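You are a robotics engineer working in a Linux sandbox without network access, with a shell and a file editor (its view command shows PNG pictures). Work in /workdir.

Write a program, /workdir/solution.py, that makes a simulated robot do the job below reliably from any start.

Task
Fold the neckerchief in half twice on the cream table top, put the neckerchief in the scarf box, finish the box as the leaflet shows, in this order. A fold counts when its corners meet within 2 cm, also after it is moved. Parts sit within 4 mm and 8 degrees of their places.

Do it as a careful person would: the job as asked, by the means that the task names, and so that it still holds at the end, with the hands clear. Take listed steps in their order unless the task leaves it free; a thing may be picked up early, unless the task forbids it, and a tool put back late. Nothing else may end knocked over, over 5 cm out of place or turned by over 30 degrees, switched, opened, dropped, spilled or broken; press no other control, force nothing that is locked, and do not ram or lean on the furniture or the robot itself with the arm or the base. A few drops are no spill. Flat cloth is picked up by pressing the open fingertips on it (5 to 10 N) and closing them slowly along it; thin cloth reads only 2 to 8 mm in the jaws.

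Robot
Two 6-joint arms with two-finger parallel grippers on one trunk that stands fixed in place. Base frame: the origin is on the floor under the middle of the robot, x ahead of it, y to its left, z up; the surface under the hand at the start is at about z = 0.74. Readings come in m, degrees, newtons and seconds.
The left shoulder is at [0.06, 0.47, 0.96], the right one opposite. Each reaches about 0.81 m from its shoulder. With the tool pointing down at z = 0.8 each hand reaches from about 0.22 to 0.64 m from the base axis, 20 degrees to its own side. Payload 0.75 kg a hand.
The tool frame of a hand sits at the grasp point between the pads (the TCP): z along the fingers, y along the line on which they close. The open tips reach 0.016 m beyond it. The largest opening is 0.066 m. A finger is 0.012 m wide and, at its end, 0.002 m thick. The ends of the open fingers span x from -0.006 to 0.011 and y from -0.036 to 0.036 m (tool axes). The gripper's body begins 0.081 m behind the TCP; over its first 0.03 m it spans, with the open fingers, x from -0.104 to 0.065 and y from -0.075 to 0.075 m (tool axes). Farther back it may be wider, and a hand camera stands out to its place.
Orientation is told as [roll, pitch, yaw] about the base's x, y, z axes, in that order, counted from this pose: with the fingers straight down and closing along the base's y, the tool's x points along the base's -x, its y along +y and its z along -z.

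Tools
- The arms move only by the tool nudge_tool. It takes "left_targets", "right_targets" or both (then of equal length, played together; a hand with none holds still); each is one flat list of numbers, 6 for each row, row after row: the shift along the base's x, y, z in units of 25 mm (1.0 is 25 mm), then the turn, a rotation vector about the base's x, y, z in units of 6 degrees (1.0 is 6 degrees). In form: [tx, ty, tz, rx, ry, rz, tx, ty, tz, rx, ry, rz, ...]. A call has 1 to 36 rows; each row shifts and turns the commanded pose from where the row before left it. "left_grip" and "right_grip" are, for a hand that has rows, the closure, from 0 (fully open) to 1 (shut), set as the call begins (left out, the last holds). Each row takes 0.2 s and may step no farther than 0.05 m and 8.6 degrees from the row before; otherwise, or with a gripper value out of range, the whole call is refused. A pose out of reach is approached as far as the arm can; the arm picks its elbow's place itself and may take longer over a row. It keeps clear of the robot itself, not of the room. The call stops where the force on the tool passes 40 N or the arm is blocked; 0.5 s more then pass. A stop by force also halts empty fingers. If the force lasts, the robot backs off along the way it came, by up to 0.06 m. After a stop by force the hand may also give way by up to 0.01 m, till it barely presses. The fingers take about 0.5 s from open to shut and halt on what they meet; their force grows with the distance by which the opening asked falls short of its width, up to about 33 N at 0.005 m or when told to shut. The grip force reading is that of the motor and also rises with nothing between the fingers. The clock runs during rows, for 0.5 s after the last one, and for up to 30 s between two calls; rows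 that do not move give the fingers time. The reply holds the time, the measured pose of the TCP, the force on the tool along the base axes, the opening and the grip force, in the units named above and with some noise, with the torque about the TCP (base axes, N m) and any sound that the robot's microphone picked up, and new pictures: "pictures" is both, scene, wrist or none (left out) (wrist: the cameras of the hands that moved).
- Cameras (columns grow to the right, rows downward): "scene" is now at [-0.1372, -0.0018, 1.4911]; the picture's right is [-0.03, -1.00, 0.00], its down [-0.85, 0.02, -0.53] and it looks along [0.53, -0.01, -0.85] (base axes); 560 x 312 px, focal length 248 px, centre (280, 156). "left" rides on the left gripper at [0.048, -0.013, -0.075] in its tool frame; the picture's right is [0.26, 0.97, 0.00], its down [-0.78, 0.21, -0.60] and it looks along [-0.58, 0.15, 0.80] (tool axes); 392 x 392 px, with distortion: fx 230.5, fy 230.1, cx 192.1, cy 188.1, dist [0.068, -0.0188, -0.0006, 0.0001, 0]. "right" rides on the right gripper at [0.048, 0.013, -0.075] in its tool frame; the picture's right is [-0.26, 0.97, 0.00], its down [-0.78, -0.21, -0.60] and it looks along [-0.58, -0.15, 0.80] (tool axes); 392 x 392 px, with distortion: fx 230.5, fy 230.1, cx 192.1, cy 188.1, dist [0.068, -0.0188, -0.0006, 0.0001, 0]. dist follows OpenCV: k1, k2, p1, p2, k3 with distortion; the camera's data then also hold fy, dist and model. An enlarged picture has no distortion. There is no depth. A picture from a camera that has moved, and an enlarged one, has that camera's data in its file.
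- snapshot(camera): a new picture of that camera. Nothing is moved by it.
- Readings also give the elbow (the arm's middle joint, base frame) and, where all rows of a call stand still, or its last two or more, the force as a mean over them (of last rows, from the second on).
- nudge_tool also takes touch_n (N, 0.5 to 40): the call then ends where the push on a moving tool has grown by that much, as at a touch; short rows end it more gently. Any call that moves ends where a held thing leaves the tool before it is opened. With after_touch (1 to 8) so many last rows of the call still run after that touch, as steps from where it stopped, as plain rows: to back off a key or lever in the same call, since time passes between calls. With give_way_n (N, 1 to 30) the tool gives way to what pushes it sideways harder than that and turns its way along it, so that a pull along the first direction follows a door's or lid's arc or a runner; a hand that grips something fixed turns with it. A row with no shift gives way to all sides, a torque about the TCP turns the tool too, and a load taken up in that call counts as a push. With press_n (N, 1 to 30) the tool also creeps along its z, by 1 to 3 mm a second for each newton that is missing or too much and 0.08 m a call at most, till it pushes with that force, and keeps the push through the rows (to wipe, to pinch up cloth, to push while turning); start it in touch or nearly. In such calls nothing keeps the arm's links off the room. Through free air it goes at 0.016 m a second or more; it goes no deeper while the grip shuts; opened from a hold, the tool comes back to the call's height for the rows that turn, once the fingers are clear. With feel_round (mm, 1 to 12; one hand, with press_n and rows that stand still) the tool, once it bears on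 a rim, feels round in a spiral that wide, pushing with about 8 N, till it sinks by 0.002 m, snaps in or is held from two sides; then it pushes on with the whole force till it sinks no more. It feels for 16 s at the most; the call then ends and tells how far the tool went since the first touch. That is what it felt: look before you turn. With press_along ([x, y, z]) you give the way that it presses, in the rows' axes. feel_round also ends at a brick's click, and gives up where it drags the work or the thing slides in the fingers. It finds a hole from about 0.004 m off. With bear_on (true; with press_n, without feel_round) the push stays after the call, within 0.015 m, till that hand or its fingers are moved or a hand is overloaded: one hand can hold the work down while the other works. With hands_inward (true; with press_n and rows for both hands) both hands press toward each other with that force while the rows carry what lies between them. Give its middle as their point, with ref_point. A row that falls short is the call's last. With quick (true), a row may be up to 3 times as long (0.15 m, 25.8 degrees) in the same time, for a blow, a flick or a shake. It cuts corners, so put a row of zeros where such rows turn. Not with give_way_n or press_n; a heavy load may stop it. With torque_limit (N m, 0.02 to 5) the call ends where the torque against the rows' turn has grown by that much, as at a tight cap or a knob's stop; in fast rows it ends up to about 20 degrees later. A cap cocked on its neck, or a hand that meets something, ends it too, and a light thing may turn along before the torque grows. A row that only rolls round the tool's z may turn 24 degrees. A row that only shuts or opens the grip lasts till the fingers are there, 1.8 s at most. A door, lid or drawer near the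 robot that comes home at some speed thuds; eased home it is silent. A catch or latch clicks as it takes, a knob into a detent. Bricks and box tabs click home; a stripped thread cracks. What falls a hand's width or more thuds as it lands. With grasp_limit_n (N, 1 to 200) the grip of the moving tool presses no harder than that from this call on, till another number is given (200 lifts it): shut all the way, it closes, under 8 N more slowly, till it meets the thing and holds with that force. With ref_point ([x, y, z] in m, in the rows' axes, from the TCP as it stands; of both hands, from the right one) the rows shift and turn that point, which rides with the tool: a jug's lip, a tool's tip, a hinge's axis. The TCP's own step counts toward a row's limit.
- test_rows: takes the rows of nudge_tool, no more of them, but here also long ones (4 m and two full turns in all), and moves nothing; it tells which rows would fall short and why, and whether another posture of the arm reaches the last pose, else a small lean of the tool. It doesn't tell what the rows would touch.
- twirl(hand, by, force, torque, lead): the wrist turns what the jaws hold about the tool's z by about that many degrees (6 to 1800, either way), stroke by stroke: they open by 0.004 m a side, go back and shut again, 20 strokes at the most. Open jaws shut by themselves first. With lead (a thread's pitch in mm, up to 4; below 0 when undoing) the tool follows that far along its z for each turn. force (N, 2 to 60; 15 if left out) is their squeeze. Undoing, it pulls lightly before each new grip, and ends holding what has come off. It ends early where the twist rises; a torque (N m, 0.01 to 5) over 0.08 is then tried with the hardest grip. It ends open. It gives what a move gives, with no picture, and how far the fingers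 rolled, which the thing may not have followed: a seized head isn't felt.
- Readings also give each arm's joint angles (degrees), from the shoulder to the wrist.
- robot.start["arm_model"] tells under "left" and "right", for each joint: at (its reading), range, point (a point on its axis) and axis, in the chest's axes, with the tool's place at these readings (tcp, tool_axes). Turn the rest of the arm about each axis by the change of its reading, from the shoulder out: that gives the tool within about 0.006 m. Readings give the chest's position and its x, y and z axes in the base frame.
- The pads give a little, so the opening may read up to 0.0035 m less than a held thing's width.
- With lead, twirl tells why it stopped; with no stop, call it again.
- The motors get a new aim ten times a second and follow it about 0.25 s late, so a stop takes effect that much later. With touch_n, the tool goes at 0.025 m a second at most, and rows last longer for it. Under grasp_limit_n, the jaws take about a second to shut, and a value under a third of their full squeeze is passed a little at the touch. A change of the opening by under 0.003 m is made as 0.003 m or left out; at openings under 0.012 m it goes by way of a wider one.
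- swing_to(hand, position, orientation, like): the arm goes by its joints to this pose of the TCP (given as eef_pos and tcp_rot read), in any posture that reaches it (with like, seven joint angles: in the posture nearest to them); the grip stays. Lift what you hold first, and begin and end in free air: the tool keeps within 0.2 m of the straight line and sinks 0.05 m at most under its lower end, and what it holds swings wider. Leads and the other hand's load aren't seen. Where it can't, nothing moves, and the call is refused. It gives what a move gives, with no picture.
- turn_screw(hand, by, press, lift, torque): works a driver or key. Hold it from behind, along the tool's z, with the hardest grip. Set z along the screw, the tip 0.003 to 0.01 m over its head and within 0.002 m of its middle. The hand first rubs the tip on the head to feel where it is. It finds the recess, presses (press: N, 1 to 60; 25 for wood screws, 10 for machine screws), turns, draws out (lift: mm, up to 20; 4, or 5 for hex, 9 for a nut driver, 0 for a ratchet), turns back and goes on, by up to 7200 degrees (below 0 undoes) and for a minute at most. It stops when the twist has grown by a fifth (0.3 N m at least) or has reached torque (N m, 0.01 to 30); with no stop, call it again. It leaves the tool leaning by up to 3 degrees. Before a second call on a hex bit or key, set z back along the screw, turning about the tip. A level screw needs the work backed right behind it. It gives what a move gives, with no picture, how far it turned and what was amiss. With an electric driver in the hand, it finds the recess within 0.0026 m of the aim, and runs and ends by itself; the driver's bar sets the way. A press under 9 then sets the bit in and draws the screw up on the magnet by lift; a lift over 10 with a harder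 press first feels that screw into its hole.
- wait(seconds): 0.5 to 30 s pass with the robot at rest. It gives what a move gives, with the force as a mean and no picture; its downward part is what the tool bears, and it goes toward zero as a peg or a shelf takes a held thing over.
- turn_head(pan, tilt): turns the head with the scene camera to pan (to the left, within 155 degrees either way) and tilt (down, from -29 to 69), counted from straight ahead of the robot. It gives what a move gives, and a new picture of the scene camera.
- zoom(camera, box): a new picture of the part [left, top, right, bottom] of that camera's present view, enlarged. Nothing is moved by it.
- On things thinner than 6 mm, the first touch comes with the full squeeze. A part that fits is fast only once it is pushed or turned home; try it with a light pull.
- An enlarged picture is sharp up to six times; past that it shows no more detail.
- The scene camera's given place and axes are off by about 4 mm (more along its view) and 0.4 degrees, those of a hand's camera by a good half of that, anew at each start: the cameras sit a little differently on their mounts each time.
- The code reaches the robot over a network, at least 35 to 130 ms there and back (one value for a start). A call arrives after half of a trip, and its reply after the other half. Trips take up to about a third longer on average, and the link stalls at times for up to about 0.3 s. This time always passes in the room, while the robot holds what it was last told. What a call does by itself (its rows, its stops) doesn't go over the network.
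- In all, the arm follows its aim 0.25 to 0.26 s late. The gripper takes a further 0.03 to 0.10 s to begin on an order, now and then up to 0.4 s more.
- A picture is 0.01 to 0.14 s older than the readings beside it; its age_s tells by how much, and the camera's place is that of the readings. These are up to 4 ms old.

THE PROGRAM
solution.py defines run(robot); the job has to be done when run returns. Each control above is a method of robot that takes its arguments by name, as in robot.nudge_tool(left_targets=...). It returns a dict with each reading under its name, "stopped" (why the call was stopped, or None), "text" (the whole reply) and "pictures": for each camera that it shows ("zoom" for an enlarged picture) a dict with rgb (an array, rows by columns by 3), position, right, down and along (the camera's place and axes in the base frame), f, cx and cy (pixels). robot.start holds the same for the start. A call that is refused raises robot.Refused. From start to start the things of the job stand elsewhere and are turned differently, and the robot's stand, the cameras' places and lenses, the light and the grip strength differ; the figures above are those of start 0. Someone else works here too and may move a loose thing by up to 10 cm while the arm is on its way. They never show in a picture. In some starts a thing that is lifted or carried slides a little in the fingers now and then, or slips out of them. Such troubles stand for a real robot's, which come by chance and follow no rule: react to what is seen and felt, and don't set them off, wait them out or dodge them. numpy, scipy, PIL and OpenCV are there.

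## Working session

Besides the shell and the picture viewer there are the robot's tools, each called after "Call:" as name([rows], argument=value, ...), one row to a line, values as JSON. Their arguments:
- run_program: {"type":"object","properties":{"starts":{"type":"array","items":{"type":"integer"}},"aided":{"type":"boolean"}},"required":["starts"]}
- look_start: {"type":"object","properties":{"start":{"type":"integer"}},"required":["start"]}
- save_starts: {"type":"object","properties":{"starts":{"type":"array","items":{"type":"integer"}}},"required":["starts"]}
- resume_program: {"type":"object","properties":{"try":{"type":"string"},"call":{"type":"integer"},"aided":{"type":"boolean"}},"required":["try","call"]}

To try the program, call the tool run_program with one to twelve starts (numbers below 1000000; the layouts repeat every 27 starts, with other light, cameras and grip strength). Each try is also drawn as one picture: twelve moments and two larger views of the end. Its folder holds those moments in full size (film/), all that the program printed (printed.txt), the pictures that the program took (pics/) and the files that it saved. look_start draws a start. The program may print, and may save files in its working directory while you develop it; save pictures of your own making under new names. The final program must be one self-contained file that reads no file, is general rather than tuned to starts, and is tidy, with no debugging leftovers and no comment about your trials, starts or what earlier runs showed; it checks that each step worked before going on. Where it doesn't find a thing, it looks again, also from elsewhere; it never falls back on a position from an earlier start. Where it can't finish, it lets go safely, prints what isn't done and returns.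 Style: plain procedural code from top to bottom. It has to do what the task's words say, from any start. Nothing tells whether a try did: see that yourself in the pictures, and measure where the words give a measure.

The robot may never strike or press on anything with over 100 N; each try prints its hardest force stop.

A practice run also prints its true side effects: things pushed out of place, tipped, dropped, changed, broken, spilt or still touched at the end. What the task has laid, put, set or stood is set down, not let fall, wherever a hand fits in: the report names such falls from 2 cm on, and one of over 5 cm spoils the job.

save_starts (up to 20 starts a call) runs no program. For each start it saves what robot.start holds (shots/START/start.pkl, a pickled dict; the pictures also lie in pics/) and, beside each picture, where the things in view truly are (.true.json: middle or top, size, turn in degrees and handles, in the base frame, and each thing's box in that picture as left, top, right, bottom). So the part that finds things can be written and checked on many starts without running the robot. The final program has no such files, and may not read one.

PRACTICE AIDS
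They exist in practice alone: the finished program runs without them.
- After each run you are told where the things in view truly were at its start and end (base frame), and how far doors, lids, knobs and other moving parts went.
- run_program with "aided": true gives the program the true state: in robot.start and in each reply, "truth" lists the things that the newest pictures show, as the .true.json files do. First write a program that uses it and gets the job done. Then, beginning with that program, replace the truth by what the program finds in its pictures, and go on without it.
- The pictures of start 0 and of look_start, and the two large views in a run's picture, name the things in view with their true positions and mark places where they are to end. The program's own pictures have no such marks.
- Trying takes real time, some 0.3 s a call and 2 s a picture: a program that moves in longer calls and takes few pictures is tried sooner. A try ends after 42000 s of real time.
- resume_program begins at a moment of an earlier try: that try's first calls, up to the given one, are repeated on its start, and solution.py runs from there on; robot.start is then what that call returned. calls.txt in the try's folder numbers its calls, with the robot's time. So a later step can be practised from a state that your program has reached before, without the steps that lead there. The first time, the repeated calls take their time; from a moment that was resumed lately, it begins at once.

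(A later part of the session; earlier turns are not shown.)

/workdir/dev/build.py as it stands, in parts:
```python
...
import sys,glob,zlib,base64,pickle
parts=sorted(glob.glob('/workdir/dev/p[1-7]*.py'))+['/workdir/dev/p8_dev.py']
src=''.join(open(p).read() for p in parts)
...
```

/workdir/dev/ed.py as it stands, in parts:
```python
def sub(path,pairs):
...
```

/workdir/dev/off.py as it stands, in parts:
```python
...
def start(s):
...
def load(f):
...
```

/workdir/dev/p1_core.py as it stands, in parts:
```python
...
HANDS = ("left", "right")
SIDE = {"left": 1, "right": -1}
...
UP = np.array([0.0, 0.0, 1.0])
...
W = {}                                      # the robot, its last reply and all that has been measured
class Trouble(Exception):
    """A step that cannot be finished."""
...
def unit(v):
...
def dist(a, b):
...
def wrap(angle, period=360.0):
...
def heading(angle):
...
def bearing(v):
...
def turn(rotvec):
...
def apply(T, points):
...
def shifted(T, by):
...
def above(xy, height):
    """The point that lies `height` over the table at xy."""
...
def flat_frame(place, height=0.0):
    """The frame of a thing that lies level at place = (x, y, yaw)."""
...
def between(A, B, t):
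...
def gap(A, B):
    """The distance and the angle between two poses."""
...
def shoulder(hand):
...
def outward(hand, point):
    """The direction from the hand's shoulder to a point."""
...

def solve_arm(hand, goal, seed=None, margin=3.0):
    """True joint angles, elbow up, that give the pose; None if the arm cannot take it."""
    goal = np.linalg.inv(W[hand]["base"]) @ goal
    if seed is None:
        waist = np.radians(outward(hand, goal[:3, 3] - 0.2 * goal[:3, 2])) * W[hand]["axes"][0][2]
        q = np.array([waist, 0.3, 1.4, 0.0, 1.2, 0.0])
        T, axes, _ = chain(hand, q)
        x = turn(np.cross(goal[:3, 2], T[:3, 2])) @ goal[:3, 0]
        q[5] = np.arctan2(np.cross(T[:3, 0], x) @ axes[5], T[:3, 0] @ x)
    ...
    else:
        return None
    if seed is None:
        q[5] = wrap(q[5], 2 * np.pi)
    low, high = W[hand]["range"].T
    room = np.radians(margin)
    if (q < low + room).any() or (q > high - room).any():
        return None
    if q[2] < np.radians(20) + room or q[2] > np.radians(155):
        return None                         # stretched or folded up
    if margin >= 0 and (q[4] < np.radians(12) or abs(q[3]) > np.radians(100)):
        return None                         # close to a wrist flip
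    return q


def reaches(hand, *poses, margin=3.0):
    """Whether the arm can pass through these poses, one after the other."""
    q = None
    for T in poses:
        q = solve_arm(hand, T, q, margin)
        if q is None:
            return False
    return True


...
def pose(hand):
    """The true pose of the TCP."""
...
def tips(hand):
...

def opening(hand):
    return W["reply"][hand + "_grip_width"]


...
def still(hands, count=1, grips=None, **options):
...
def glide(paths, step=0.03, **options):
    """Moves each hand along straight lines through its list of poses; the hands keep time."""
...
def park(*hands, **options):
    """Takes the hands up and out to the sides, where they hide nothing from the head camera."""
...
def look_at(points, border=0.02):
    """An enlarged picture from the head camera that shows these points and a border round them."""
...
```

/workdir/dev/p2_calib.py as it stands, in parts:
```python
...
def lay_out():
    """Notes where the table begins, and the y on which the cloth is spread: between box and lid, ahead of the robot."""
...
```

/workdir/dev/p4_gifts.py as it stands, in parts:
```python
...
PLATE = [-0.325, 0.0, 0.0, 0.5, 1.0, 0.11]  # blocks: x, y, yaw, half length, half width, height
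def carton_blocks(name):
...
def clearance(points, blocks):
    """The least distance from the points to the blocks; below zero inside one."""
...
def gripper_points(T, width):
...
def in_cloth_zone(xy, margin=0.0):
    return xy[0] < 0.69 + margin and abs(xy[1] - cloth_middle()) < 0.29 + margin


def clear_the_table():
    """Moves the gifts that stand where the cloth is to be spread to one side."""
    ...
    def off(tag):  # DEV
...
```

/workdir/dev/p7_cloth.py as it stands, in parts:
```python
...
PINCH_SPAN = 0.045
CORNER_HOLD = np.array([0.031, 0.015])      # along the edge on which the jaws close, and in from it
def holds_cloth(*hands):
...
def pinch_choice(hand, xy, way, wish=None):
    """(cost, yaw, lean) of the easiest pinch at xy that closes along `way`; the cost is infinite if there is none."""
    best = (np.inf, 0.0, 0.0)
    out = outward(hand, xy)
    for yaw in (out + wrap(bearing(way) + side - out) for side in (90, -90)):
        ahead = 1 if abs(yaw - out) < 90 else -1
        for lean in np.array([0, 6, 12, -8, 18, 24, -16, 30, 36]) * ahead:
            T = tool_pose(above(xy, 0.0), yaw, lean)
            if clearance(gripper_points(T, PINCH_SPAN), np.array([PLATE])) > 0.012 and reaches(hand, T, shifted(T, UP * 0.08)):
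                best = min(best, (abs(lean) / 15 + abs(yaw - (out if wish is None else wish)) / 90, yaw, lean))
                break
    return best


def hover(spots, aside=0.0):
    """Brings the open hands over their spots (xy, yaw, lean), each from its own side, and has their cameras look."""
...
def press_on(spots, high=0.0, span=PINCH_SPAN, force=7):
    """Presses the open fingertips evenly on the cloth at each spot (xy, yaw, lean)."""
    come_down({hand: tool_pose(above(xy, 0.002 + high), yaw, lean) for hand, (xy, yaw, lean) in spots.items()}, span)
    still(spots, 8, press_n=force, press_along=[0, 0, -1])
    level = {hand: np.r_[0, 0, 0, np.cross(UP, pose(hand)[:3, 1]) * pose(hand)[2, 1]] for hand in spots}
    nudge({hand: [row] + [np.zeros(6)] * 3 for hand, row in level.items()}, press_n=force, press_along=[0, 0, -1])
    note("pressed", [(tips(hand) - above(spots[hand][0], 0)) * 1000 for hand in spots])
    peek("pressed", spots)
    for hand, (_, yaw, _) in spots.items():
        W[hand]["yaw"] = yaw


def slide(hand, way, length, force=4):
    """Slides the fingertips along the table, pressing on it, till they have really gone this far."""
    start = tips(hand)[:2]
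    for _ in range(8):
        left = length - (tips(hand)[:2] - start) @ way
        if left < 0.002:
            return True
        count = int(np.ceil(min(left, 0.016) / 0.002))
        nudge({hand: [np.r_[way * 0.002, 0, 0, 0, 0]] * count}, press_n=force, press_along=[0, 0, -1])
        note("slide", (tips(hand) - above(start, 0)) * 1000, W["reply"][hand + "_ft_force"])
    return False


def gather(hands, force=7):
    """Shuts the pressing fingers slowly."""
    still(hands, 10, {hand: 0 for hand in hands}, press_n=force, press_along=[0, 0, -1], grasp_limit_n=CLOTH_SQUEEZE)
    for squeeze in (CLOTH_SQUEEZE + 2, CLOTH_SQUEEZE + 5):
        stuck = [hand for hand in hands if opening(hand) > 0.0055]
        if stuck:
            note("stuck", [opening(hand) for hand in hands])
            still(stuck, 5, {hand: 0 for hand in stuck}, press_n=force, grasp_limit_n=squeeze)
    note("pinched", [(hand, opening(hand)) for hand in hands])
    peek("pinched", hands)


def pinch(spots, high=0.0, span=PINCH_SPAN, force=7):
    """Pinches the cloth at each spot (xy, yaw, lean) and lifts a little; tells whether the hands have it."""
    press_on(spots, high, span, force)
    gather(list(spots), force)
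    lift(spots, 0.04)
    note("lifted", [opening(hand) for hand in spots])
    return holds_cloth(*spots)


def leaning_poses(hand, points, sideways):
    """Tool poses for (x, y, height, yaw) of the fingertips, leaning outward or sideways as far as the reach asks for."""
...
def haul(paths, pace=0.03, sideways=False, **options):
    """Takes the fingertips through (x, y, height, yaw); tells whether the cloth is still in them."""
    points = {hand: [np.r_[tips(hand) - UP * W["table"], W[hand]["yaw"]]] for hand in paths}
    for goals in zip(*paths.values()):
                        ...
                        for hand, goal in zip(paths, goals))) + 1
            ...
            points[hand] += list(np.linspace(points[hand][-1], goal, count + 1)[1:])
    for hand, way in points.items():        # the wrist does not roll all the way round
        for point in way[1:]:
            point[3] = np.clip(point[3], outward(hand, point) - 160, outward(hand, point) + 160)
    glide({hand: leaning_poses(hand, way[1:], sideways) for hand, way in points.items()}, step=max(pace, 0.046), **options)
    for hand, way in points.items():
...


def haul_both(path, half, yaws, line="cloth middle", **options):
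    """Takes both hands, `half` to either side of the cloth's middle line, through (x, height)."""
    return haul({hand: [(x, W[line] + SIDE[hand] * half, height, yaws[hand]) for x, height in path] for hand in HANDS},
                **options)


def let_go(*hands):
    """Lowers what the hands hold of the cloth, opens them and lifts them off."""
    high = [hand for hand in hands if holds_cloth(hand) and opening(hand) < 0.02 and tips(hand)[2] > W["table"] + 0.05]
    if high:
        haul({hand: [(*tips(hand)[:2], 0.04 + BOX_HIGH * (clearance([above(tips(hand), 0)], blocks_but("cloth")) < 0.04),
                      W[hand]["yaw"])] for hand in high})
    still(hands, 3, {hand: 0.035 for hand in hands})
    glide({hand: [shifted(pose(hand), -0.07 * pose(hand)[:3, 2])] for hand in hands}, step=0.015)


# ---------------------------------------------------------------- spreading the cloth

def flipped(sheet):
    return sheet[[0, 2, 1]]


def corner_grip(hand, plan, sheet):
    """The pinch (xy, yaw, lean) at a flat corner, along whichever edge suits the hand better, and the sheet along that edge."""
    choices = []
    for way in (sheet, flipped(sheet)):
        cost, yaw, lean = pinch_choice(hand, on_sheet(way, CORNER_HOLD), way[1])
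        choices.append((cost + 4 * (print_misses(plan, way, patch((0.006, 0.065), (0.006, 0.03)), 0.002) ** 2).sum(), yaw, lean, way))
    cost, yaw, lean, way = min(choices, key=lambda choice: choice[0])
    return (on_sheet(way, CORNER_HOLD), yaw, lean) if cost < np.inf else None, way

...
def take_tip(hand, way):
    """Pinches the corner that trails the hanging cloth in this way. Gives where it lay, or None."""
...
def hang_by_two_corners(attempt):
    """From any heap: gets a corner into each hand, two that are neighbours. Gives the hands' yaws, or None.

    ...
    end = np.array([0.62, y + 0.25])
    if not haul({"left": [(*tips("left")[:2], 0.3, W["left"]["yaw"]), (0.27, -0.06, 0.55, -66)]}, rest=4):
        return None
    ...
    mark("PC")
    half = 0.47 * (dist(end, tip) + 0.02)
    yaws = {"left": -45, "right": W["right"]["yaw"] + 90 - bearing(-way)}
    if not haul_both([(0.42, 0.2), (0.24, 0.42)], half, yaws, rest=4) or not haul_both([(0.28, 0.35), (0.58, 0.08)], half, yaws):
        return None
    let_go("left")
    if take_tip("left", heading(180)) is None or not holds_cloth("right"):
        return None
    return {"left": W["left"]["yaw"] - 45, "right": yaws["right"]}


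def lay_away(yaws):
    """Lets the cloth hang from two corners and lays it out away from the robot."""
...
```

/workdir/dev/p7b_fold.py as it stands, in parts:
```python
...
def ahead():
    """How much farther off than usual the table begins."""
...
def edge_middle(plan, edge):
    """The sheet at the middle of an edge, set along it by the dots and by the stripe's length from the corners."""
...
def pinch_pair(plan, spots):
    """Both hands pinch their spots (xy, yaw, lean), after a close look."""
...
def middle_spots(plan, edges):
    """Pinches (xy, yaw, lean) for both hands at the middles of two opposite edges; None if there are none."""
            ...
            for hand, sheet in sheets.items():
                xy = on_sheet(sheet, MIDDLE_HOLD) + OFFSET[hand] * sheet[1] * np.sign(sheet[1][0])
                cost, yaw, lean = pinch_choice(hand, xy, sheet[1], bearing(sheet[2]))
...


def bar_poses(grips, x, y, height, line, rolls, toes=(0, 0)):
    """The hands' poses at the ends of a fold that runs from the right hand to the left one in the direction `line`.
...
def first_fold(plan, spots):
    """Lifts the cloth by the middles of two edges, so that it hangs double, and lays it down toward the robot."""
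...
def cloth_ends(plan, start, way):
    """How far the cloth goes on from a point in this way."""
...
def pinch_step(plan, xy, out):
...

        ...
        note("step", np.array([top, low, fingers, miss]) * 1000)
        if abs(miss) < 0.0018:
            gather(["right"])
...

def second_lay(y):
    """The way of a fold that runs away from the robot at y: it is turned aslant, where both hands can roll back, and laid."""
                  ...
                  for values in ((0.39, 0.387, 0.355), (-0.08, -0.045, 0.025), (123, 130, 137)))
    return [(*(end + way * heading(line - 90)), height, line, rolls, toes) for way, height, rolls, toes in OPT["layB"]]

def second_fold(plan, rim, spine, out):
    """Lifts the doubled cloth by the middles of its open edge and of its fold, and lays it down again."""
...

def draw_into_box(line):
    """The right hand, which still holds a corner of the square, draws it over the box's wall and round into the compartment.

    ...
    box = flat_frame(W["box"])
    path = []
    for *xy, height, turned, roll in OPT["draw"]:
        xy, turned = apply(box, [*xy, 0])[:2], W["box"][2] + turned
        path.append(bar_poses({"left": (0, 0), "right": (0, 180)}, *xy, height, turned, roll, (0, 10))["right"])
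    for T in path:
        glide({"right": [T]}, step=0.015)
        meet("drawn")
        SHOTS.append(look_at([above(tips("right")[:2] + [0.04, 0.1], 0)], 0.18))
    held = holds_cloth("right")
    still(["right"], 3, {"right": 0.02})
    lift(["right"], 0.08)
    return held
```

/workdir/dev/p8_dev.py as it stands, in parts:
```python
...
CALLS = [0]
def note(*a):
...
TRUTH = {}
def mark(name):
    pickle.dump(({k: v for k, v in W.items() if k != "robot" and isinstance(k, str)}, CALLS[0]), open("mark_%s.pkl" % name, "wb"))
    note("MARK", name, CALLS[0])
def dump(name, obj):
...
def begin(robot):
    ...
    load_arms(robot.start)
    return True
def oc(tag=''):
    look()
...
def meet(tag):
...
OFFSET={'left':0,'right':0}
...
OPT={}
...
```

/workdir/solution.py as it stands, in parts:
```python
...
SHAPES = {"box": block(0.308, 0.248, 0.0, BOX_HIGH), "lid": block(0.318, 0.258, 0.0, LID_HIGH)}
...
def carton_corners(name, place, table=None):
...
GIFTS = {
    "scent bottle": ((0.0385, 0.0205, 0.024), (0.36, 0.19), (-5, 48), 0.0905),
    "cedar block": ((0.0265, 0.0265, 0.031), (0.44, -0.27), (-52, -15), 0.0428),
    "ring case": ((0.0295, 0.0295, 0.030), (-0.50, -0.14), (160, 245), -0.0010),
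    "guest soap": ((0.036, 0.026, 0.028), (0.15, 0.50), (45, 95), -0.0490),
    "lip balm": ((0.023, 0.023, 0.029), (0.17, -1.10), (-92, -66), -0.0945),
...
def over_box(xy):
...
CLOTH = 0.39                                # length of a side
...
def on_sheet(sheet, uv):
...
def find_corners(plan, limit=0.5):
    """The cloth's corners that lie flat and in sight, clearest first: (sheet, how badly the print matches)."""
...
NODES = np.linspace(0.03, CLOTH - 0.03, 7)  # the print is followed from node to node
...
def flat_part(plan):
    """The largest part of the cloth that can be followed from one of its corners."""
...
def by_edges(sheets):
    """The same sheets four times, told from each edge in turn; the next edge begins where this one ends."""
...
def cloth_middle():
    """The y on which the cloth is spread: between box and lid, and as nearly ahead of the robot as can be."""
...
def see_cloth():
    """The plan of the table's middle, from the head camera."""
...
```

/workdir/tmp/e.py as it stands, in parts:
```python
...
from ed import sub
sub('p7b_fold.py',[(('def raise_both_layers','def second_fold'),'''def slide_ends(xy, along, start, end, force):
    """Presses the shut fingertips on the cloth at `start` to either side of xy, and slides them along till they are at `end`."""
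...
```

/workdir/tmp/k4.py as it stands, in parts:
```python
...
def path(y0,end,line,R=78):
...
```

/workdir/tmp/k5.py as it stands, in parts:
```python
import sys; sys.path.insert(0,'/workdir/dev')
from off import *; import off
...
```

```bash
cd /workdir && cp dev/p7_cloth.py tmp/p7_094.py && cat > tmp/e1.py <<'E'
import sys; sys.path.insert(0,'/workdir/dev')
from ed import sub
sub('p1_core.py',[
('''def opening(hand):''','''def yaw_of(hand):
    """The yaw that the hand has once its lean is taken out, within half a turn of the way from its shoulder."""
    R = pose(hand)[:3, :3]
    R = turn(unit(np.cross(R[:, 2], -UP)) * np.arccos(np.clip(-R[2, 2], -1, 1))) @ R
    out = outward(hand, tips(hand))
    return out + wrap(bearing(-R[:, 0]) - out)


def opening(hand):''')])
sub('p4_gifts.py',[
('''    return xy[0] < 0.69 + margin and abs(xy[1] - cloth_middle()) < 0.29 + margin
''','''    """Whether the cloth passes here as it is spread, folded and drawn into the box."""
    x, y = xy[0] - margin, xy[1]
    return (x < 0.69 and abs(y - cloth_middle()) < 0.29 + margin) or (x < W["box"][0] + 0.25 and W["box"][1] - 0.05 - margin < y < cloth_middle())
''')])
sub('p7_cloth.py',[
('''    out = outward(hand, xy)
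    for yaw in (out''','''    out, blocks = outward(hand, xy), np.vstack([[PLATE], carton_blocks("box"), carton_blocks("lid")])
    for yaw in (out'''),
('''clearance(gripper_points(T, PINCH_SPAN), np.array([PLATE])) > 0.012 and''','''clearance(gripper_points(T, PINCH_SPAN), blocks) > 0.008 and'''),
('''    for hand, (_, yaw, _) in spots.items():
        W[hand]["yaw"] = yaw
''',''),
(('def slide(hand','def gather('),''),
('''    return holds_cloth(*spots)
''','''    return holds_cloth(*spots) and all(opening(hand) < 0.007 for hand in spots)
'''),
('''W["table"], W[hand]["yaw"]]] for hand in paths}''','''W["table"], yaw_of(hand)]] for hand in paths}'''),
('''    for hand, way in points.items():
        W[hand]["yaw"] = way[-1][3]
    return holds_cloth(*paths)
''','''    note("haul", [((tips(hand) - above(way[-1], way[-1][2])) * 1000).round() for hand, way in points.items()], [opening(hand) for hand in paths])
    return holds_cloth(*paths) and all(dist(tips(hand), above(way[-1], way[-1][2])) < 0.05 for hand, way in points.items())
'''),
('''def haul_both(path, half, yaws, line="cloth middle", **options):''','''def haul_both(path, half, yaws, **options):'''),
('''(x, W[line] + SIDE[hand] * half''','''(x, cloth_middle() + SIDE[hand] * half'''),
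(('def let_go(*hands):','# ---------------------------------------------------------------- spreading'),'''def let_go(*hands):
    """Opens the hands and draws them back from the cloth."""
    still(hands, 3, dict.fromkeys(hands, 0.035))
    glide({hand: [shifted(pose(hand), -0.07 * pose(hand)[:3, 2])] for hand in hands}, step=0.015)


def put_down():
    """Lays what the hands still hold of the cloth on the middle of the table, and parks them."""
    holding = [hand for hand in HANDS if holds_cloth(hand) and opening(hand) < 0.015 and tips(hand)[2] > W["table"] + 0.05]
    for hand in HANDS:
        if hand not in holding and tips(hand)[2] < W["table"] + 0.06:
            still([hand], 3, {hand: max(opening(hand), 0.035)})
    park(*(hand for hand in HANDS if hand not in holding))
    if holding:
        half = min(dist(tips("left"), tips("right")) / 2, 0.15) if len(holding) == 2 else 0.05
        try:
            haul({hand: [(x, cloth_middle() + SIDE[hand] * half, height, np.clip(yaw_of(hand), -135, 135))
                         for x, height in ((0.4, np.clip(tips(hand)[2] - W["table"], 0.15, 0.3)), (0.53, 0.04))] for hand in holding})
        finally:
            let_go(*holding)
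            park(*holding)


'''),
('''(*tips("left")[:2], 0.3, W["left"]["yaw"])''','''(*tips("left")[:2], 0.3, yaw_of("left"))'''),
('''Gives the hands' yaws, or None.''','''Gives the length between them and the hands' yaws, or None.'''),
('''    half = 0.47 * (dist(end, tip) + 0.02)
    yaws = {"left": -45, "right": W["right"]["yaw"] + 90 - bearing(-way)}
    if not haul_both([(0.42, 0.2), (0.24, 0.42)], half, yaws, rest=4) or not haul_both([(0.28, 0.35), (0.58, 0.08)], half, yaws):
        return None
    let_go("left")
    if take_tip("left", heading(180)) is None or not holds_cloth("right"):
        return None
    return {"left": W["left"]["yaw"] - 45, "right": yaws["right"]}
''','''    half = 0.47 * (dist(end, tip) + 0.02)
    yaws = {"left": -45, "right": yaw_of("right") + 90 - bearing(-way)}
    if not haul_both([(0.42, 0.2), (0.25 + ahead(), 0.42)], half, yaws, rest=4) or not haul_both([(0.29 + ahead(), 0.35), (0.58, 0.08)], half, yaws):
        return None
    haul({"left": [(*tips("left")[:2], 0.04, yaws["left"])]})
    let_go("left")
    tip = take_tip("left", heading(180))
    if tip is None or not holds_cloth("right"):
        return None
    return dist(above(tip, 0.0), tips("right")), {"left": yaw_of("left") - 45, "right": yaws["right"]}
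'''),
(('def lay_away(yaws):',None),'''def lay_away(length, yaws):
    """Lets the cloth hang from two corners, with that length between the hands, and lays it out away from the robot."""
    half, out = np.clip((length - 0.02) / 2, 0.1, 0.15), ahead()
    note("lay away", length, half, yaws)
    if haul_both([(0.4, 0.2), (0.25 + out, 0.43)], half, yaws, rest=4):
        mark("hang1")
        if haul_both([(0.24 + out, 0.39), (0.31 + out, 0.35), (0.64 + out / 2, 0.035)], half, yaws, rest=1):
            let_go(*HANDS)
'''),
])
sub('p7b_fold.py',[
(''' + OFFSET[hand] * sheet[1] * np.sign(sheet[1][0])''',''),
('''def second_lay(y):''','''# Way still to go, height, rolls and toes.
SECOND_LAY = [(0.235, 0.195, 78, (12, 15)), (0.155, 0.17, 82, (12, 15)), (0.08, 0.13, 78, (14, 15)), (0.038, 0.09, (56, 70), (14, 15)),
              (0.018, 0.055, (34, 62), (12, 13)), (0.006, 0.03, (16, 56), (10, 11)), (0.0, 0.018, (6, 50), (10, 10))]


def second_lay(y):'''),
('OPT["layB"]','SECOND_LAY'),
('''        if abs(miss) < 0.0018:''','''        if low - top < 0.003:
            break
        if abs(miss) < 0.0018:'''),
(('def draw_into_box(line):','    """The right hand, which'),'''# In the box's frame: x, y, height, the way of the fold and the hand's roll.
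BOX_WAY = [(0.075, 0.2, 0.06, 135, 45), (0.085, 0.11, 0.075, 135, 45), (0.085, 0.0, 0.07, 135, 45), (0.02, -0.06, 0.06, 115, 35),
           (-0.055, -0.085, 0.045, 100, 15), (-0.106, -0.096, 0.022, 90, 0)]


def draw_into_box():
'''),
('OPT["draw"]','BOX_WAY'),
(('    for T in path:\n        glide({"right": [T]}','    held = holds_cloth("right")'),'''    for part in (path[:1], path[1:]):
        glide({"right": part}, step=0.015)
        if not holds_cloth("right") or gap(pose("right"), part[-1])[0] > 0.03:
            return False
'''),
('''    held = holds_cloth("right")
''',''),
('''    return held
''','''    return True
'''),
])
sub('p8_dev.py',[('''open("mark_%s.pkl" % name, "wb")''','''open("mark_%03d_%s.pkl" % (CALLS[0], name), "wb")''')])
E
cat dev/ed.py; python3 tmp/e1.py && cat > dev/p7c_job.py <<'E'


# ---------------------------------------------------------------- the neckerchief, from the heap into the box

def corner_spots(plan):
    """Pinches (xy, yaw, lean) for both hands at two flat corners whose common edge runs across the table; None if there are none."""
    corners = [way for sheet, _ in find_corners(plan, 0.4) for way in (sheet, flipped(sheet))]
    choices = []
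    for left in corners:
        for right in corners:
            across = left[0] - right[0]
            if 0.3 < np.linalg.norm(across) < 0.41 and unit(across)[1] > 0.5 and left[2] @ right[2] > 0.5 \
                    and min(-left[1] @ unit(across), right[1] @ unit(across)) > 0.8:
                spots, total = {}, 0
                for hand, sheet in zip(HANDS, (left, right)):
                    cost, yaw, lean = pinch_choice(hand, on_sheet(sheet, CORNER_HOLD), sheet[1], 0.0)
                    spots[hand], total = (on_sheet(sheet, CORNER_HOLD), yaw, lean), total + cost
                choices.append((total, spots))
    cost, spots = min(choices, key=lambda choice: choice[0], default=(np.inf, None))
    return spots if cost < 6 else None


def spread_by_corners(plan, spots):
    if pinch_pair(plan, spots):
        lay_away(dist(*(spot[0] for spot in spots.values())), {hand: 180 * round(yaw / 180) for hand, (_, yaw, _) in spots.items()})


def spread_from_heap(attempt):
    hold = hang_by_two_corners(attempt)
    if hold is not None:
        lay_away(*hold)


def cloth_astray():
    """Whether much of the cloth lies on the box or the lid, or away from the middle of the table."""
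    cartons = np.vstack([carton_blocks(name) for name in SHAPES])
    return len(W["cloth"]) > 0 and np.mean([abs(xy[1] - cloth_middle()) > 0.3 or xy[0] > 0.7 or clearance([above(xy, 0.0)], cartons) < 0
                                            for xy in W["cloth"]]) > 0.3


def fetch_cloth(attempt):
    """Pinches the cloth where it lies, clear of the box's walls, and lifts it to the middle of the table."""
    middle, box = np.median(W["cloth"], axis=0), flat_frame(W["box"])
    hand = "right" if middle[1] < cloth_middle() else "left"
    in_box = np.abs(apply(np.linalg.inv(box), np.c_[W["cloth"], np.zeros(len(W["cloth"]))])[:, :2] - [-0.029, 0]).max(1) < 0.085
    for k in np.argsort(np.linalg.norm(W["cloth"] - middle, axis=1))[attempt % 3:]:
        xy, way = W["cloth"][k], W["box"][2] + 45 * (attempt % 4 // 2) + 90 * (attempt % 2)
        cost, yaw, lean = (0, wrap(way, 180), 0) if in_box[k] and hand == "right" else pinch_choice(hand, xy, heading(way))
        if cost < 3:
            hover({hand: (xy, yaw, lean)})
            if pinch({hand: (xy, yaw, lean)}, 0.008):
                haul({hand: [(*xy, 0.25, yaw), (*(xy + unit(shoulder(hand)[:2] - xy) * 0.05), 0.42, yaw),
                             (0.36, cloth_middle() + SIDE[hand] * 0.1, 0.4, outward(hand, (0.36, 0)))]})
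            return


def read_fold(plan, edges):
    """Of the cloth folded once: the middles of its open edge and of its fold, and the way from the fold to that edge."""
    for edge in edges:
        if (3, 0) in edge and (3, 2) in edge and edge[3, 0][2][0] < -0.9:
            sheet, fold = edge_middle(plan, edge), edge[3, 2]
            inner = on_sheet(fold, (CLOTH / 2, NODES[2]))
            spine = inner + unit(fold[2]) * cloth_ends(plan, inner, fold[2])
            return on_sheet(sheet, (CLOTH / 2, 0)), spine, heading(bearing(sheet[1] * np.sign(sheet[1][1])) - 90)
    return None


def next_step(attempt, done):
    """Looks at the cloth and does what comes next for it. Gives that step's name; `done` lists the earlier ones."""
    def fresh(name):
        return done[-2:] != [name] * 2
    if cloth_astray():
        fetch_cloth(attempt)
        return "fetch"
    plan = see_cloth()
    edges = by_edges(flat_part(plan))
    state = true_state(plan)  # DEV
    fold = read_fold(plan, edges) if state == "once" and fresh("second fold") else None
    if fold is not None:
        if second_fold(plan, *fold):
            park("left")
            if true_state(see_cloth()) == "twice":  # DEV
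                draw_into_box()
        return "second fold"
    spots = middle_spots(plan, edges) if fresh("first fold") and state == "open" else None
    if spots is not None:
        first_fold(plan, spots)
        return "first fold"
    spots = corner_spots(plan) if fresh("corners") else None
    if spots is not None:
        spread_by_corners(plan, spots)
        return "corners"
    spread_from_heap(attempt)
    return "heap"


def fold_into_box():
    done = []
    for attempt in range(20):
        try:
            clear_the_table()
            mark("look")
            if cloth_boxed():
                return
            if W["reply"]["time_s"] > OPT["until"]: break  # DEV
            done.append(next_step(attempt, done))
            note("STEP", done[-1])
        except (Trouble, W["robot"].Refused) as trouble:
            note("TROUBLE", trouble, where())
        put_down()
    raise Trouble("the neckerchief is not folded and in the box")
E
cat >> dev/p8_dev.py <<'E'
def where():
    import traceback, sys
    return '<'.join(f.name for f in traceback.extract_tb(sys.exc_info()[2])[::-1])
def true_state(plan):
    c=meet('STATE'); dump('state',plan['view'])
    if c is None: return 'open'
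    d=sorted(dist(c[i],c[j]) for i in range(4) for j in range(i))
    if d[-1]<.02: return 'twice'
    o=TRUTH['neckerchief']['lies_open']
    if d[1]<.02 and .34<d[2] and d[-1]<.42 and .42<o<.58: return 'once'
    return 'open'
def cloth_boxed():
    if not len(W['cloth']) or not over_box(np.median(W['cloth'],axis=0)) or clearance([above(np.median(W['cloth'],axis=0),0)],carton_blocks('box'))>0: return False
    v=look_at(carton_corners('box',W['box']),.02); c=meet('BOXED'); dump('boxed',v)
    return c is not None and max(dist(a,b) for a in c for b in c)<.02 and c[:,2].max()<.765
E
cat > dev/m_all.py <<'E'
OPT.update(until=950)
def run(robot):
    V=[]
    def stage(f,*a):
        try: f(*a); note('DONE',f.__name__,*a); return True
        except Exception as e:
            note('EXC',f.__name__,repr(e)[:200],where())
            try: put_down()
            except Exception as e: note('EXC2',repr(e)[:200],where())
    if begin(robot) and not stage(calibrate): return
    if stage(fold_into_box) or not cloth_astray():
        mark('gifts')
        for name in GIFTS: stage(pack_gift,name)
        park(*HANDS); V.append(look_at(carton_corners('box',W['box']),.02)); meet('END'); mark('lid')
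        stage(close_box); park(*HANDS)
    dump('x',V)
E
python3 dev/build.py dev/m_all.py && python3 -m pyflakes solution.py 2>/dev/null | head; cat tmp/k5.py | head -30
```

```text
def sub(path,pairs):
    path='/workdir/dev/'+path; s=open(path).read()
    for a,b in pairs:
        if isinstance(a,tuple):
            i=s.index(a[0]); j=s.index(a[1],i) if a[1] else len(s); s=s[:i]+b+s[j:]
        else:
            assert a in s,a; s=s.replace(a,b)
    open(path,'w').write(s)
import sys; sys.path.insert(0,'/workdir/dev')
from off import *; import off
R=78
OPT=dict(layB=[(.235,.195,R,(12,15)),(.155,.17,R+4,(12,15)),(.08,.13,R,(14,15)),(.038,.09,(R-22,R-8),(14,15)),(.018,.055,(R-44,R-16),(12,13)),(.006,.03,(R-62,R-22),(10,11)),(0,.018,(R-72,R-28),(10,10))])
for s in range(27):
    v,_=start(s); T={t['name']:t for t in json.load(open(f'/workdir/shots/{s}/pics/000_scene.true.json'))['things']}
    b=T['scarf box']; l=T['scarf box lid']; W['box']=np.array([.39 if 'centre' not in b else b['centre'][0],b.get('centre',b.get('top'))[1],0]); W['lid']=np.r_[l['centre'][:2],l['yaw']+90]
    off.look=lambda:v; off.OPT=OPT; lay_out(); y=W['fold line']; lay=second_lay(y); grips=dict.fromkeys(HANDS,(.091,180)); middle=np.array([.352+ahead(),y]); aside=41+250*y
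    path=[(*middle, 0.016, 180, (0, aside), (0, 8)),(*middle, 0.06, 180, (0, aside), (0, 8)), (*(middle + [0.005, 0.01]), 0.13, 180, (-5, aside + 10), (4, 8)),
      (*(middle + [0.02, 0.025]), 0.22, 170, (0, aside + 20), (5, 10)),(*lay[1][:2], 0.23, lay[0][3] + 5, (40, 68), (10, 15)), (*lay[0][:2], 0.22, *lay[0][3:])]+lay
    blocks=np.vstack([carton_blocks(n) for n in SHAPES]); 
    c=min(clearance(gripper_points(P,0.02),blocks) for p in path for P in bar_poses(grips,*p).values())
    hems=min(clearance([above(P[:3,3]+TIP*P[:3,2],0.)],blocks) for p in lay for P in bar_poses(grips,*p).values())
    g1={'left':(.182,180),'right':(.182,0)}; p1=[(.48+ahead(),y,.25,90,24),(.55+ahead(),y,.24,90,70)]+[(x+ahead(),y,h,90,r) for x,h,r in FIRST_LAY+[(.32,.014,18),(.262,.014,0)]]
    c1=min(clearance(gripper_points(P,0.02),blocks) for p in p1 for P in bar_poses(g1,*p).values())
    q=solve_arm('right',tool_pose(above((.445+ahead(),y),.006),0,38),None,-30); q2=solve_arm('left',tool_pose(above((.262+ahead(),y),.002),0,4),None,-30)
    print(s,'y %.3f near %.3f'%(y,W['near']),list(margins(grips,path,0).values()),'clear %.3f hems %.3f'%(c,hems),'F1',list(margins(g1,p1,0).values()),'%.3f'%c1,np.degrees([q[1],q2[1]]).round())
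```

```bash
cd /workdir && cat > tmp/k6.py <<'E'
import sys; sys.path.insert(0,'/workdir/dev')
from off import *; import off
for s in range(27):
    v,_=start(s); T={t['name']:t for t in json.load(open(f'/workdir/shots/{s}/pics/000_scene.true.json'))['things']}
    b=T['scarf box']; l=T['scarf box lid']; c=b.get('centre',b.get('top')); W['box']=np.array([c[0],c[1],wrap(b.get('yaw',-90)+90)]); W['lid']=np.r_[l['centre'][:2],l['yaw']+90]
    off.look=lambda:v; lay_out(); y=W['fold line']; lay=second_lay(y)
    box=flat_frame(W['box']); path=[bar_poses(dict.fromkeys(HANDS,(.095,180)),*lay[-1])['right']]
    for *xy,height,turned,roll in BOX_WAY:
        path.append(bar_poses({"left": (0, 0), "right": (0, 180)}, *apply(box,[*xy,0])[:2], height, W['box'][2]+turned, roll, (0, 10))["right"])
    fine=[between(A,B,t) for A,B in zip(path,path[1:]) for t in np.linspace(0,1,8)]
    q=solve_arm('right',fine[0],None,-30); Q=[]
    for P in fine: q=solve_arm('right',P,q,-30); Q.append(np.degrees(q))
    Q=np.array(Q); walls=np.array([[*apply(box,[x,yy,0])[:2],W['box'][2],a,bb,.04] for x,yy,a,bb in((0,.123,.154,.001),(0,-.123,.154,.001),(.153,0,.001,.124),(-.153,0,.001,.124))]+[PLATE])
    cl=min(clearance(gripper_points(P,.0),walls) for P in fine); ce=clearance(gripper_points(fine[-1],.02),walls)
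    try:
        for h in HANDS:
            for yw in(-135,-45,0,45,135):
                leaning_poses(h,[(x,cloth_middle()+SIDE[h]*.12,hh,np.clip(yw,outward(h,(x,0))-160,outward(h,(x,0))+160)) for x,hh in((.4,.2),(.25+ahead(),.43),(.31,.35),(.64+ahead()/2,.035))],False)
        ok=''
    except Trouble as e: ok=str(e)+str(yw)
    print(s,W['box'],'mid %.3f'%cloth_middle(),'elb',Q[:,2].min().round(),Q[:,2].max().round(),'pitch',Q[:,4].min().round(),Q[:,4].max().round(),'roll',abs(Q[:,5]).max().round(),'clear %.3f %.3f'%(cl,ce),ok)
E
python3 tmp/k6.py
```

```text
0 [ 0.39  -0.385  0.   ] mid 0.000 elb 117.0 147.0 pitch 23.0 43.0 roll 66.0 clear 0.008 0.014 
1 [ 0.359 -0.385  0.   ] mid 0.000 elb 117.0 153.0 pitch 22.0 42.0 roll 66.0 clear 0.005 0.005 
2 [ 0.39  -0.285  0.   ] mid 0.069 elb 106.0 147.0 pitch 14.0 33.0 roll 81.0 clear 0.001 0.014 
3 [ 0.39  -0.385  0.   ] mid 0.000 elb 117.0 147.0 pitch 23.0 43.0 roll 66.0 clear 0.008 0.014 
4 [ 0.39  -0.285  0.   ] mid 0.069 elb 106.0 147.0 pitch 14.0 34.0 roll 81.0 clear 0.001 0.014 AttributeError: 'NoneType' object has no attribute 'degrees'

The above exception was the direct cause of the following exception:

Traceback (most recent call last):
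  File "/workdir/tmp/k6.py", line 12, in <module>
    for P in fine: q=solve_arm('right',P,q,-30); Q.append(np.degrees(q))
                                                          ~~~~~~~~~~^^^
TypeError: loop of ufunc does not support argument 0 of type NoneType which has no callable degrees method
```

```bash
cd /workdir && cat > tmp/k6.py <<'E'
import sys; sys.path.insert(0,'/workdir/dev')
from off import *; import off
import inspect
src=open('/workdir/dev/p1_core.py').read(); i=src.index('def solve_arm'); j=src.index('def reaches')
exec(src[i:j].replace('np.radians(155)','np.radians(175)').replace('def solve_arm','def solve2'),off.__dict__); solve2=off.solve2
seen=set()
for s in range(27):
    v,_=start(s); T={t['name']:t for t in json.load(open(f'/workdir/shots/{s}/pics/000_scene.true.json'))['things']}
    b=T['scarf box']; l=T['scarf box lid']; c=b.get('centre',b.get('top')); W['box']=np.array([c[0],c[1],wrap(b.get('yaw',-90)+90)]); W['lid']=np.r_[l['centre'][:2],l['yaw']+90]
    if s==0: print(np.degrees(W['right']['range']).T)
    key=tuple(W['box'].round(2))
    if key in seen: continue
    seen.add(key)
    off.look=lambda:v; lay_out(); y=W['fold line']; lay=second_lay(y)
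    box=flat_frame(W['box']); path=[bar_poses(dict.fromkeys(HANDS,(.095,180)),*lay[-1])['right']]
    for *xy,height,turned,roll in BOX_WAY:
        path.append(bar_poses({"left": (0, 0), "right": (0, 180)}, *apply(box,[*xy,0])[:2], height, W['box'][2]+turned, roll, (0, 10))["right"])
    fine=[between(A,B,t) for A,B in zip(path,path[1:]) for t in np.linspace(0,1,8)]
    q=solve2('right',fine[0],None,-30); Q=[]
    for P in fine: q=solve2('right',P,q,-30); Q.append(np.degrees(q))
    Q=np.array(Q); walls=np.array([[*apply(box,[x,yy,0])[:2],W['box'][2],a,bb,.04] for x,yy,a,bb in((0,.123,.154,.001),(0,-.123,.154,.001),(.153,0,.001,.124),(-.153,0,.001,.124))])
    cl=[clearance(gripper_points(P,.0),walls) for P in fine]; cp=[clearance(gripper_points(P,.0),np.array([PLATE])) for P in fine]
    print(s,W['box'],'elb',Q[7::8,2].round(),'pitch',Q[7::8,4].round(),'roll',abs(Q[:,5]).max().round(),'walls %.3f@%.1f plate %.3f@%.1f'%(min(cl),np.argmin(cl)/8,min(cp),np.argmin(cp)/8))
E
python3 tmp/k6.py
```

```text
[[-175. -104.    2. -175. -105. -175.]
 [ 175.   70.  178.  175.  126.  175.]]
0 [ 0.39  -0.385  0.   ] elb [119. 123. 123. 140. 146. 147.] pitch [24. 33. 43. 30. 24. 28.] roll 66.0 walls 0.008@0.4 plate 0.034@5.9
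1 [ 0.359 -0.385  0.   ] elb [125. 130. 130. 146. 152. 153.] pitch [25. 32. 42. 30. 22. 26.] roll 66.0 walls 0.008@0.4 plate 0.005@5.9
2 [ 0.39  -0.285  0.   ] elb [106. 115. 123. 141. 145. 147.] pitch [15. 23. 33. 19. 16. 24.] roll 81.0 walls 0.001@0.1 plate 0.034@5.9AttributeError: 'NoneType' object has no attribute 'degrees'

The above exception was the direct cause of the following exception:

Traceback (most recent call last):
  File "/workdir/tmp/k6.py", line 20, in <module>
    for P in fine: q=solve2('right',P,q,-30); Q.append(np.degrees(q))
                                                       ~~~~~~~~~~^^^
TypeError: loop of ufunc does not support argument 0 of type NoneType which has no callable degrees method
```

```bash
cd /workdir && python3 - <<'E'
import re
s=open('tmp/k6.py').read()
s=s.replace("for P in fine: q=solve2('right',P,q,-30); Q.append(np.degrees(q))","for P in fine:\n        q2=solve2('right',P,q,-30)\n        if q2 is None: print('fail',len(Q)/8,np.degrees(q).round()) \n        else: q=q2\n        Q.append(np.degrees(q))")
open('tmp/k6.py','w').write(s)
E
python3 tmp/k6.py 2>&1 | awk '!/^fail/ || !f++ {print} !/^fail/{f=0}'
```

```text
[[-175. -104.    2. -175. -105. -175.]
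 [ 175.   70.  178.  175.  126.  175.]]
0 [ 0.39  -0.385  0.   ] elb [119. 123. 123. 140. 146. 147.] pitch [24. 33. 43. 30. 24. 28.] roll 66.0 walls 0.008@0.4 plate 0.034@5.9
1 [ 0.359 -0.385  0.   ] elb [125. 130. 130. 146. 152. 153.] pitch [25. 32. 42. 30. 22. 26.] roll 66.0 walls 0.008@0.4 plate 0.005@5.9
2 [ 0.39  -0.285  0.   ] elb [106. 115. 123. 141. 145. 147.] pitch [15. 23. 33. 19. 16. 24.] roll 81.0 walls 0.001@0.1 plate 0.034@5.9
fail 5.125 [ -23.    7.  143. -143.  -28.  203.]
5 [ 0.39  -0.435  0.   ] elb [123. 124. 121. 136. 143. 143.] pitch [-29. -37. -47. -35. -28. -28.] roll 203.0 walls 0.011@0.5 plate 0.034@5.9
6 [ 0.39  -0.485  0.   ] elb [125. 124. 117. 131. 138. 138.] pitch [33. 42. 52. 40. 33. 35.] roll 69.0 walls 0.014@5.9 plate 0.034@5.9
11 [ 0.39  -0.335  0.   ] elb [113. 120. 124. 141. 147. 148.] pitch [20. 28. 38. 24. 19. 26.] roll 69.0 walls 0.003@0.4 plate 0.034@5.9
12 [ 0.44  -0.435  0.   ] elb [111. 112. 109. 126. 133. 134.] pitch [30. 38. 48. 35. 30. 35.] roll 66.0 walls 0.014@5.9 plate 0.084@5.9
21 [ 0.466 -0.435 -2.   ] elb [104. 106. 104. 122. 129. 130.] pitch [30. 38. 48. 34. 30. 36.] roll 66.0 walls 0.014@5.9 plate 0.106@5.9
```

```bash
cd /workdir && cat > tmp/e1.py <<'E'
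import sys; sys.path.insert(0,'/workdir/dev')
from ed import sub
sub('p7b_fold.py',[
('''    path = []
    for *xy, height, turned, roll in BOX_WAY:
        xy, turned = apply(box, [*xy, 0])[:2], W["box"][2] + turned
''','''    path = [shifted(pose("right"), UP * 0.025)]
    for *xy, height, turned, roll in BOX_WAY:
        xy, turned = apply(box, [*xy, 0])[:2], W["box"][2] + turned
        roll = min(roll, (xy[0] - 0.268) / 0.0014)     # keeps the gripper's body off the robot's own
'''),
('for part in (path[:1], path[1:]):','for part in (path[:2], path[2:]):'),
])
E
python3 tmp/e1.py; cat > dev/m_t.py <<'E'
@guarded
def run(V):
    W['box']=np.array([.388,-.4364,0]); W['fold line']=-.045; W['near']=.21
    note(yaw_of('left'),yaw_of('right'))
    if os.environ.get('T')=='draw': note(draw_into_box())
    put_down(); note('down',tips('left'),tips('right'))
    W['cloth']=np.mgrid[.28:.46:.02,-.53:-.35:.02].reshape(2,-1).T; note(cloth_astray())
    for a in range(4): fetch_cloth(a); note(tips('right')); put_down()
    W['cloth']+=[0,.75]; fetch_cloth(1); note(tips('left')); put_down()
    spread_from_heap(0); put_down()
E
for m in runs/046_start19/mark_hang1.pkl runs/046_start19/mark_PC.pkl runs/088_start19/mark_hangA.pkl runs/092_start19/mark_hangB.pkl runs/092_start19/mark_heldB.pkl; do [ -f $m ] || { echo no $m; continue; }; python3 dev/build.py dev/m_t.py $m >/dev/null; python3 dev/mock.py $m; done; cut -c1-150 tmp/mock/log.txt | grep -v "down \[array\|pinched\|pressed\|lifted" | head -40; ls runs/088_start19 runs/046_start19
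```

```text
ok
ok
no runs/088_start19/mark_hangA.pkl
EXC s | spots = edge_grips("left", see_cloth(), heading(125)) | File "solution.py", line 1662, in edge_grips | spots = [(xy, *pinch_choice(hand, xy, along)) for xy, along in edge_spots(plan, way)] | File "solution.py", line 1470, in edge_spots | filled = cloth_outline(plan)[1] | File "solution.py", line 1463, in cloth_outline | raise Trouble("the neckerchief is not in sight") | Trouble: the neckerchief is not in sight | 

ok
388 #219 resumed 219 ['stopped', 'text', 'time_s', 'left_eef_pos', 'left_tcp_rot', 'left_ft_force']
388 #220 -0.8121733408201095 0.5627147283505991
388 #224 down [0.3  0.67 1.02] [ 0.3  -0.67  1.02]
388 #224 True
388 #237 haul [array([-0., -0., -0.])] [0.0032]
388 #237 [ 0.36  -0.104  1.141]
388 #238 haul [array([-0., -0., -0.])] [0.0032]
388 #256 haul [array([-0., -0.,  0.])] [0.0032]
388 #256 [ 0.36  -0.104  1.141]
388 #257 haul [array([-0., -0., -0.])] [0.0032]
388 #274 haul [array([-0., -0., -0.])] [0.0032]
388 #274 [ 0.36  -0.104  1.141]
388 #275 haul [array([-0., -0., -0.])] [0.0032]
388 #292 haul [array([ 0., -0.,  0.])] [0.0032]
388 #292 [ 0.36  -0.104  1.141]
388 #293 haul [array([-0., -0., -0.])] [0.0032]
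388 #297 [0.3  0.67 1.02]
388 #311 haul [array([-0.,  0., -0.])] [0.0032]
388 #312 haul [array([-0.,  0., -0.])] [0.0032]
388 #314 tip right 0 (array([ 0.29 , -0.175]), 120.0, np.int64(0))
388 #325 MARK PC 325
388 #326 haul [array([-0., -0., -0.]), array([-0.,  0., -0.])] [0.0032, 0.0032]
388 #327 haul [array([-0.,  0., -0.]), array([-0., -0., -0.])] [0.0032, 0.0032]
388 #328 haul [array([-0.,  0., -0.])] [0.0032]
388 #334 tip left 0 (array([0.287, 0.029]), -150.0, np.int64(0))
388 #345 lay away 0.42259586362972756 0.15 {'left': -194.99993125829593, 'right': 168.8295878882234}
388 #346 haul [array([-0.,  0., -0.]), array([-0., -0., -0.])] [0.0032, 0.0032]
388 #346 MARK hang1 346
388 #347 haul [array([-0.,  0., -0.]), array([-0., -0., -0.])] [0.0032, 0.0032]
runs/046_start19:
109_tip.pkl
127_tip.pkl
145_x.pkl
calls.txt
film
film.png
log.txt
mark_PC.pkl
mark_cal.pkl
mark_clear.pkl
mark_hang1.pkl
mark_pass1.pkl
pics
printed.txt
solution.py

runs/088_start19:
193_x.pkl
calls.txt
film
film.png
log.txt
mark_fold1.pkl
pics
printed.txt
solution.py
```

```bash
cd /workdir
python3 dev/build.py dev/m_all.py
```

```text
(no output)
```

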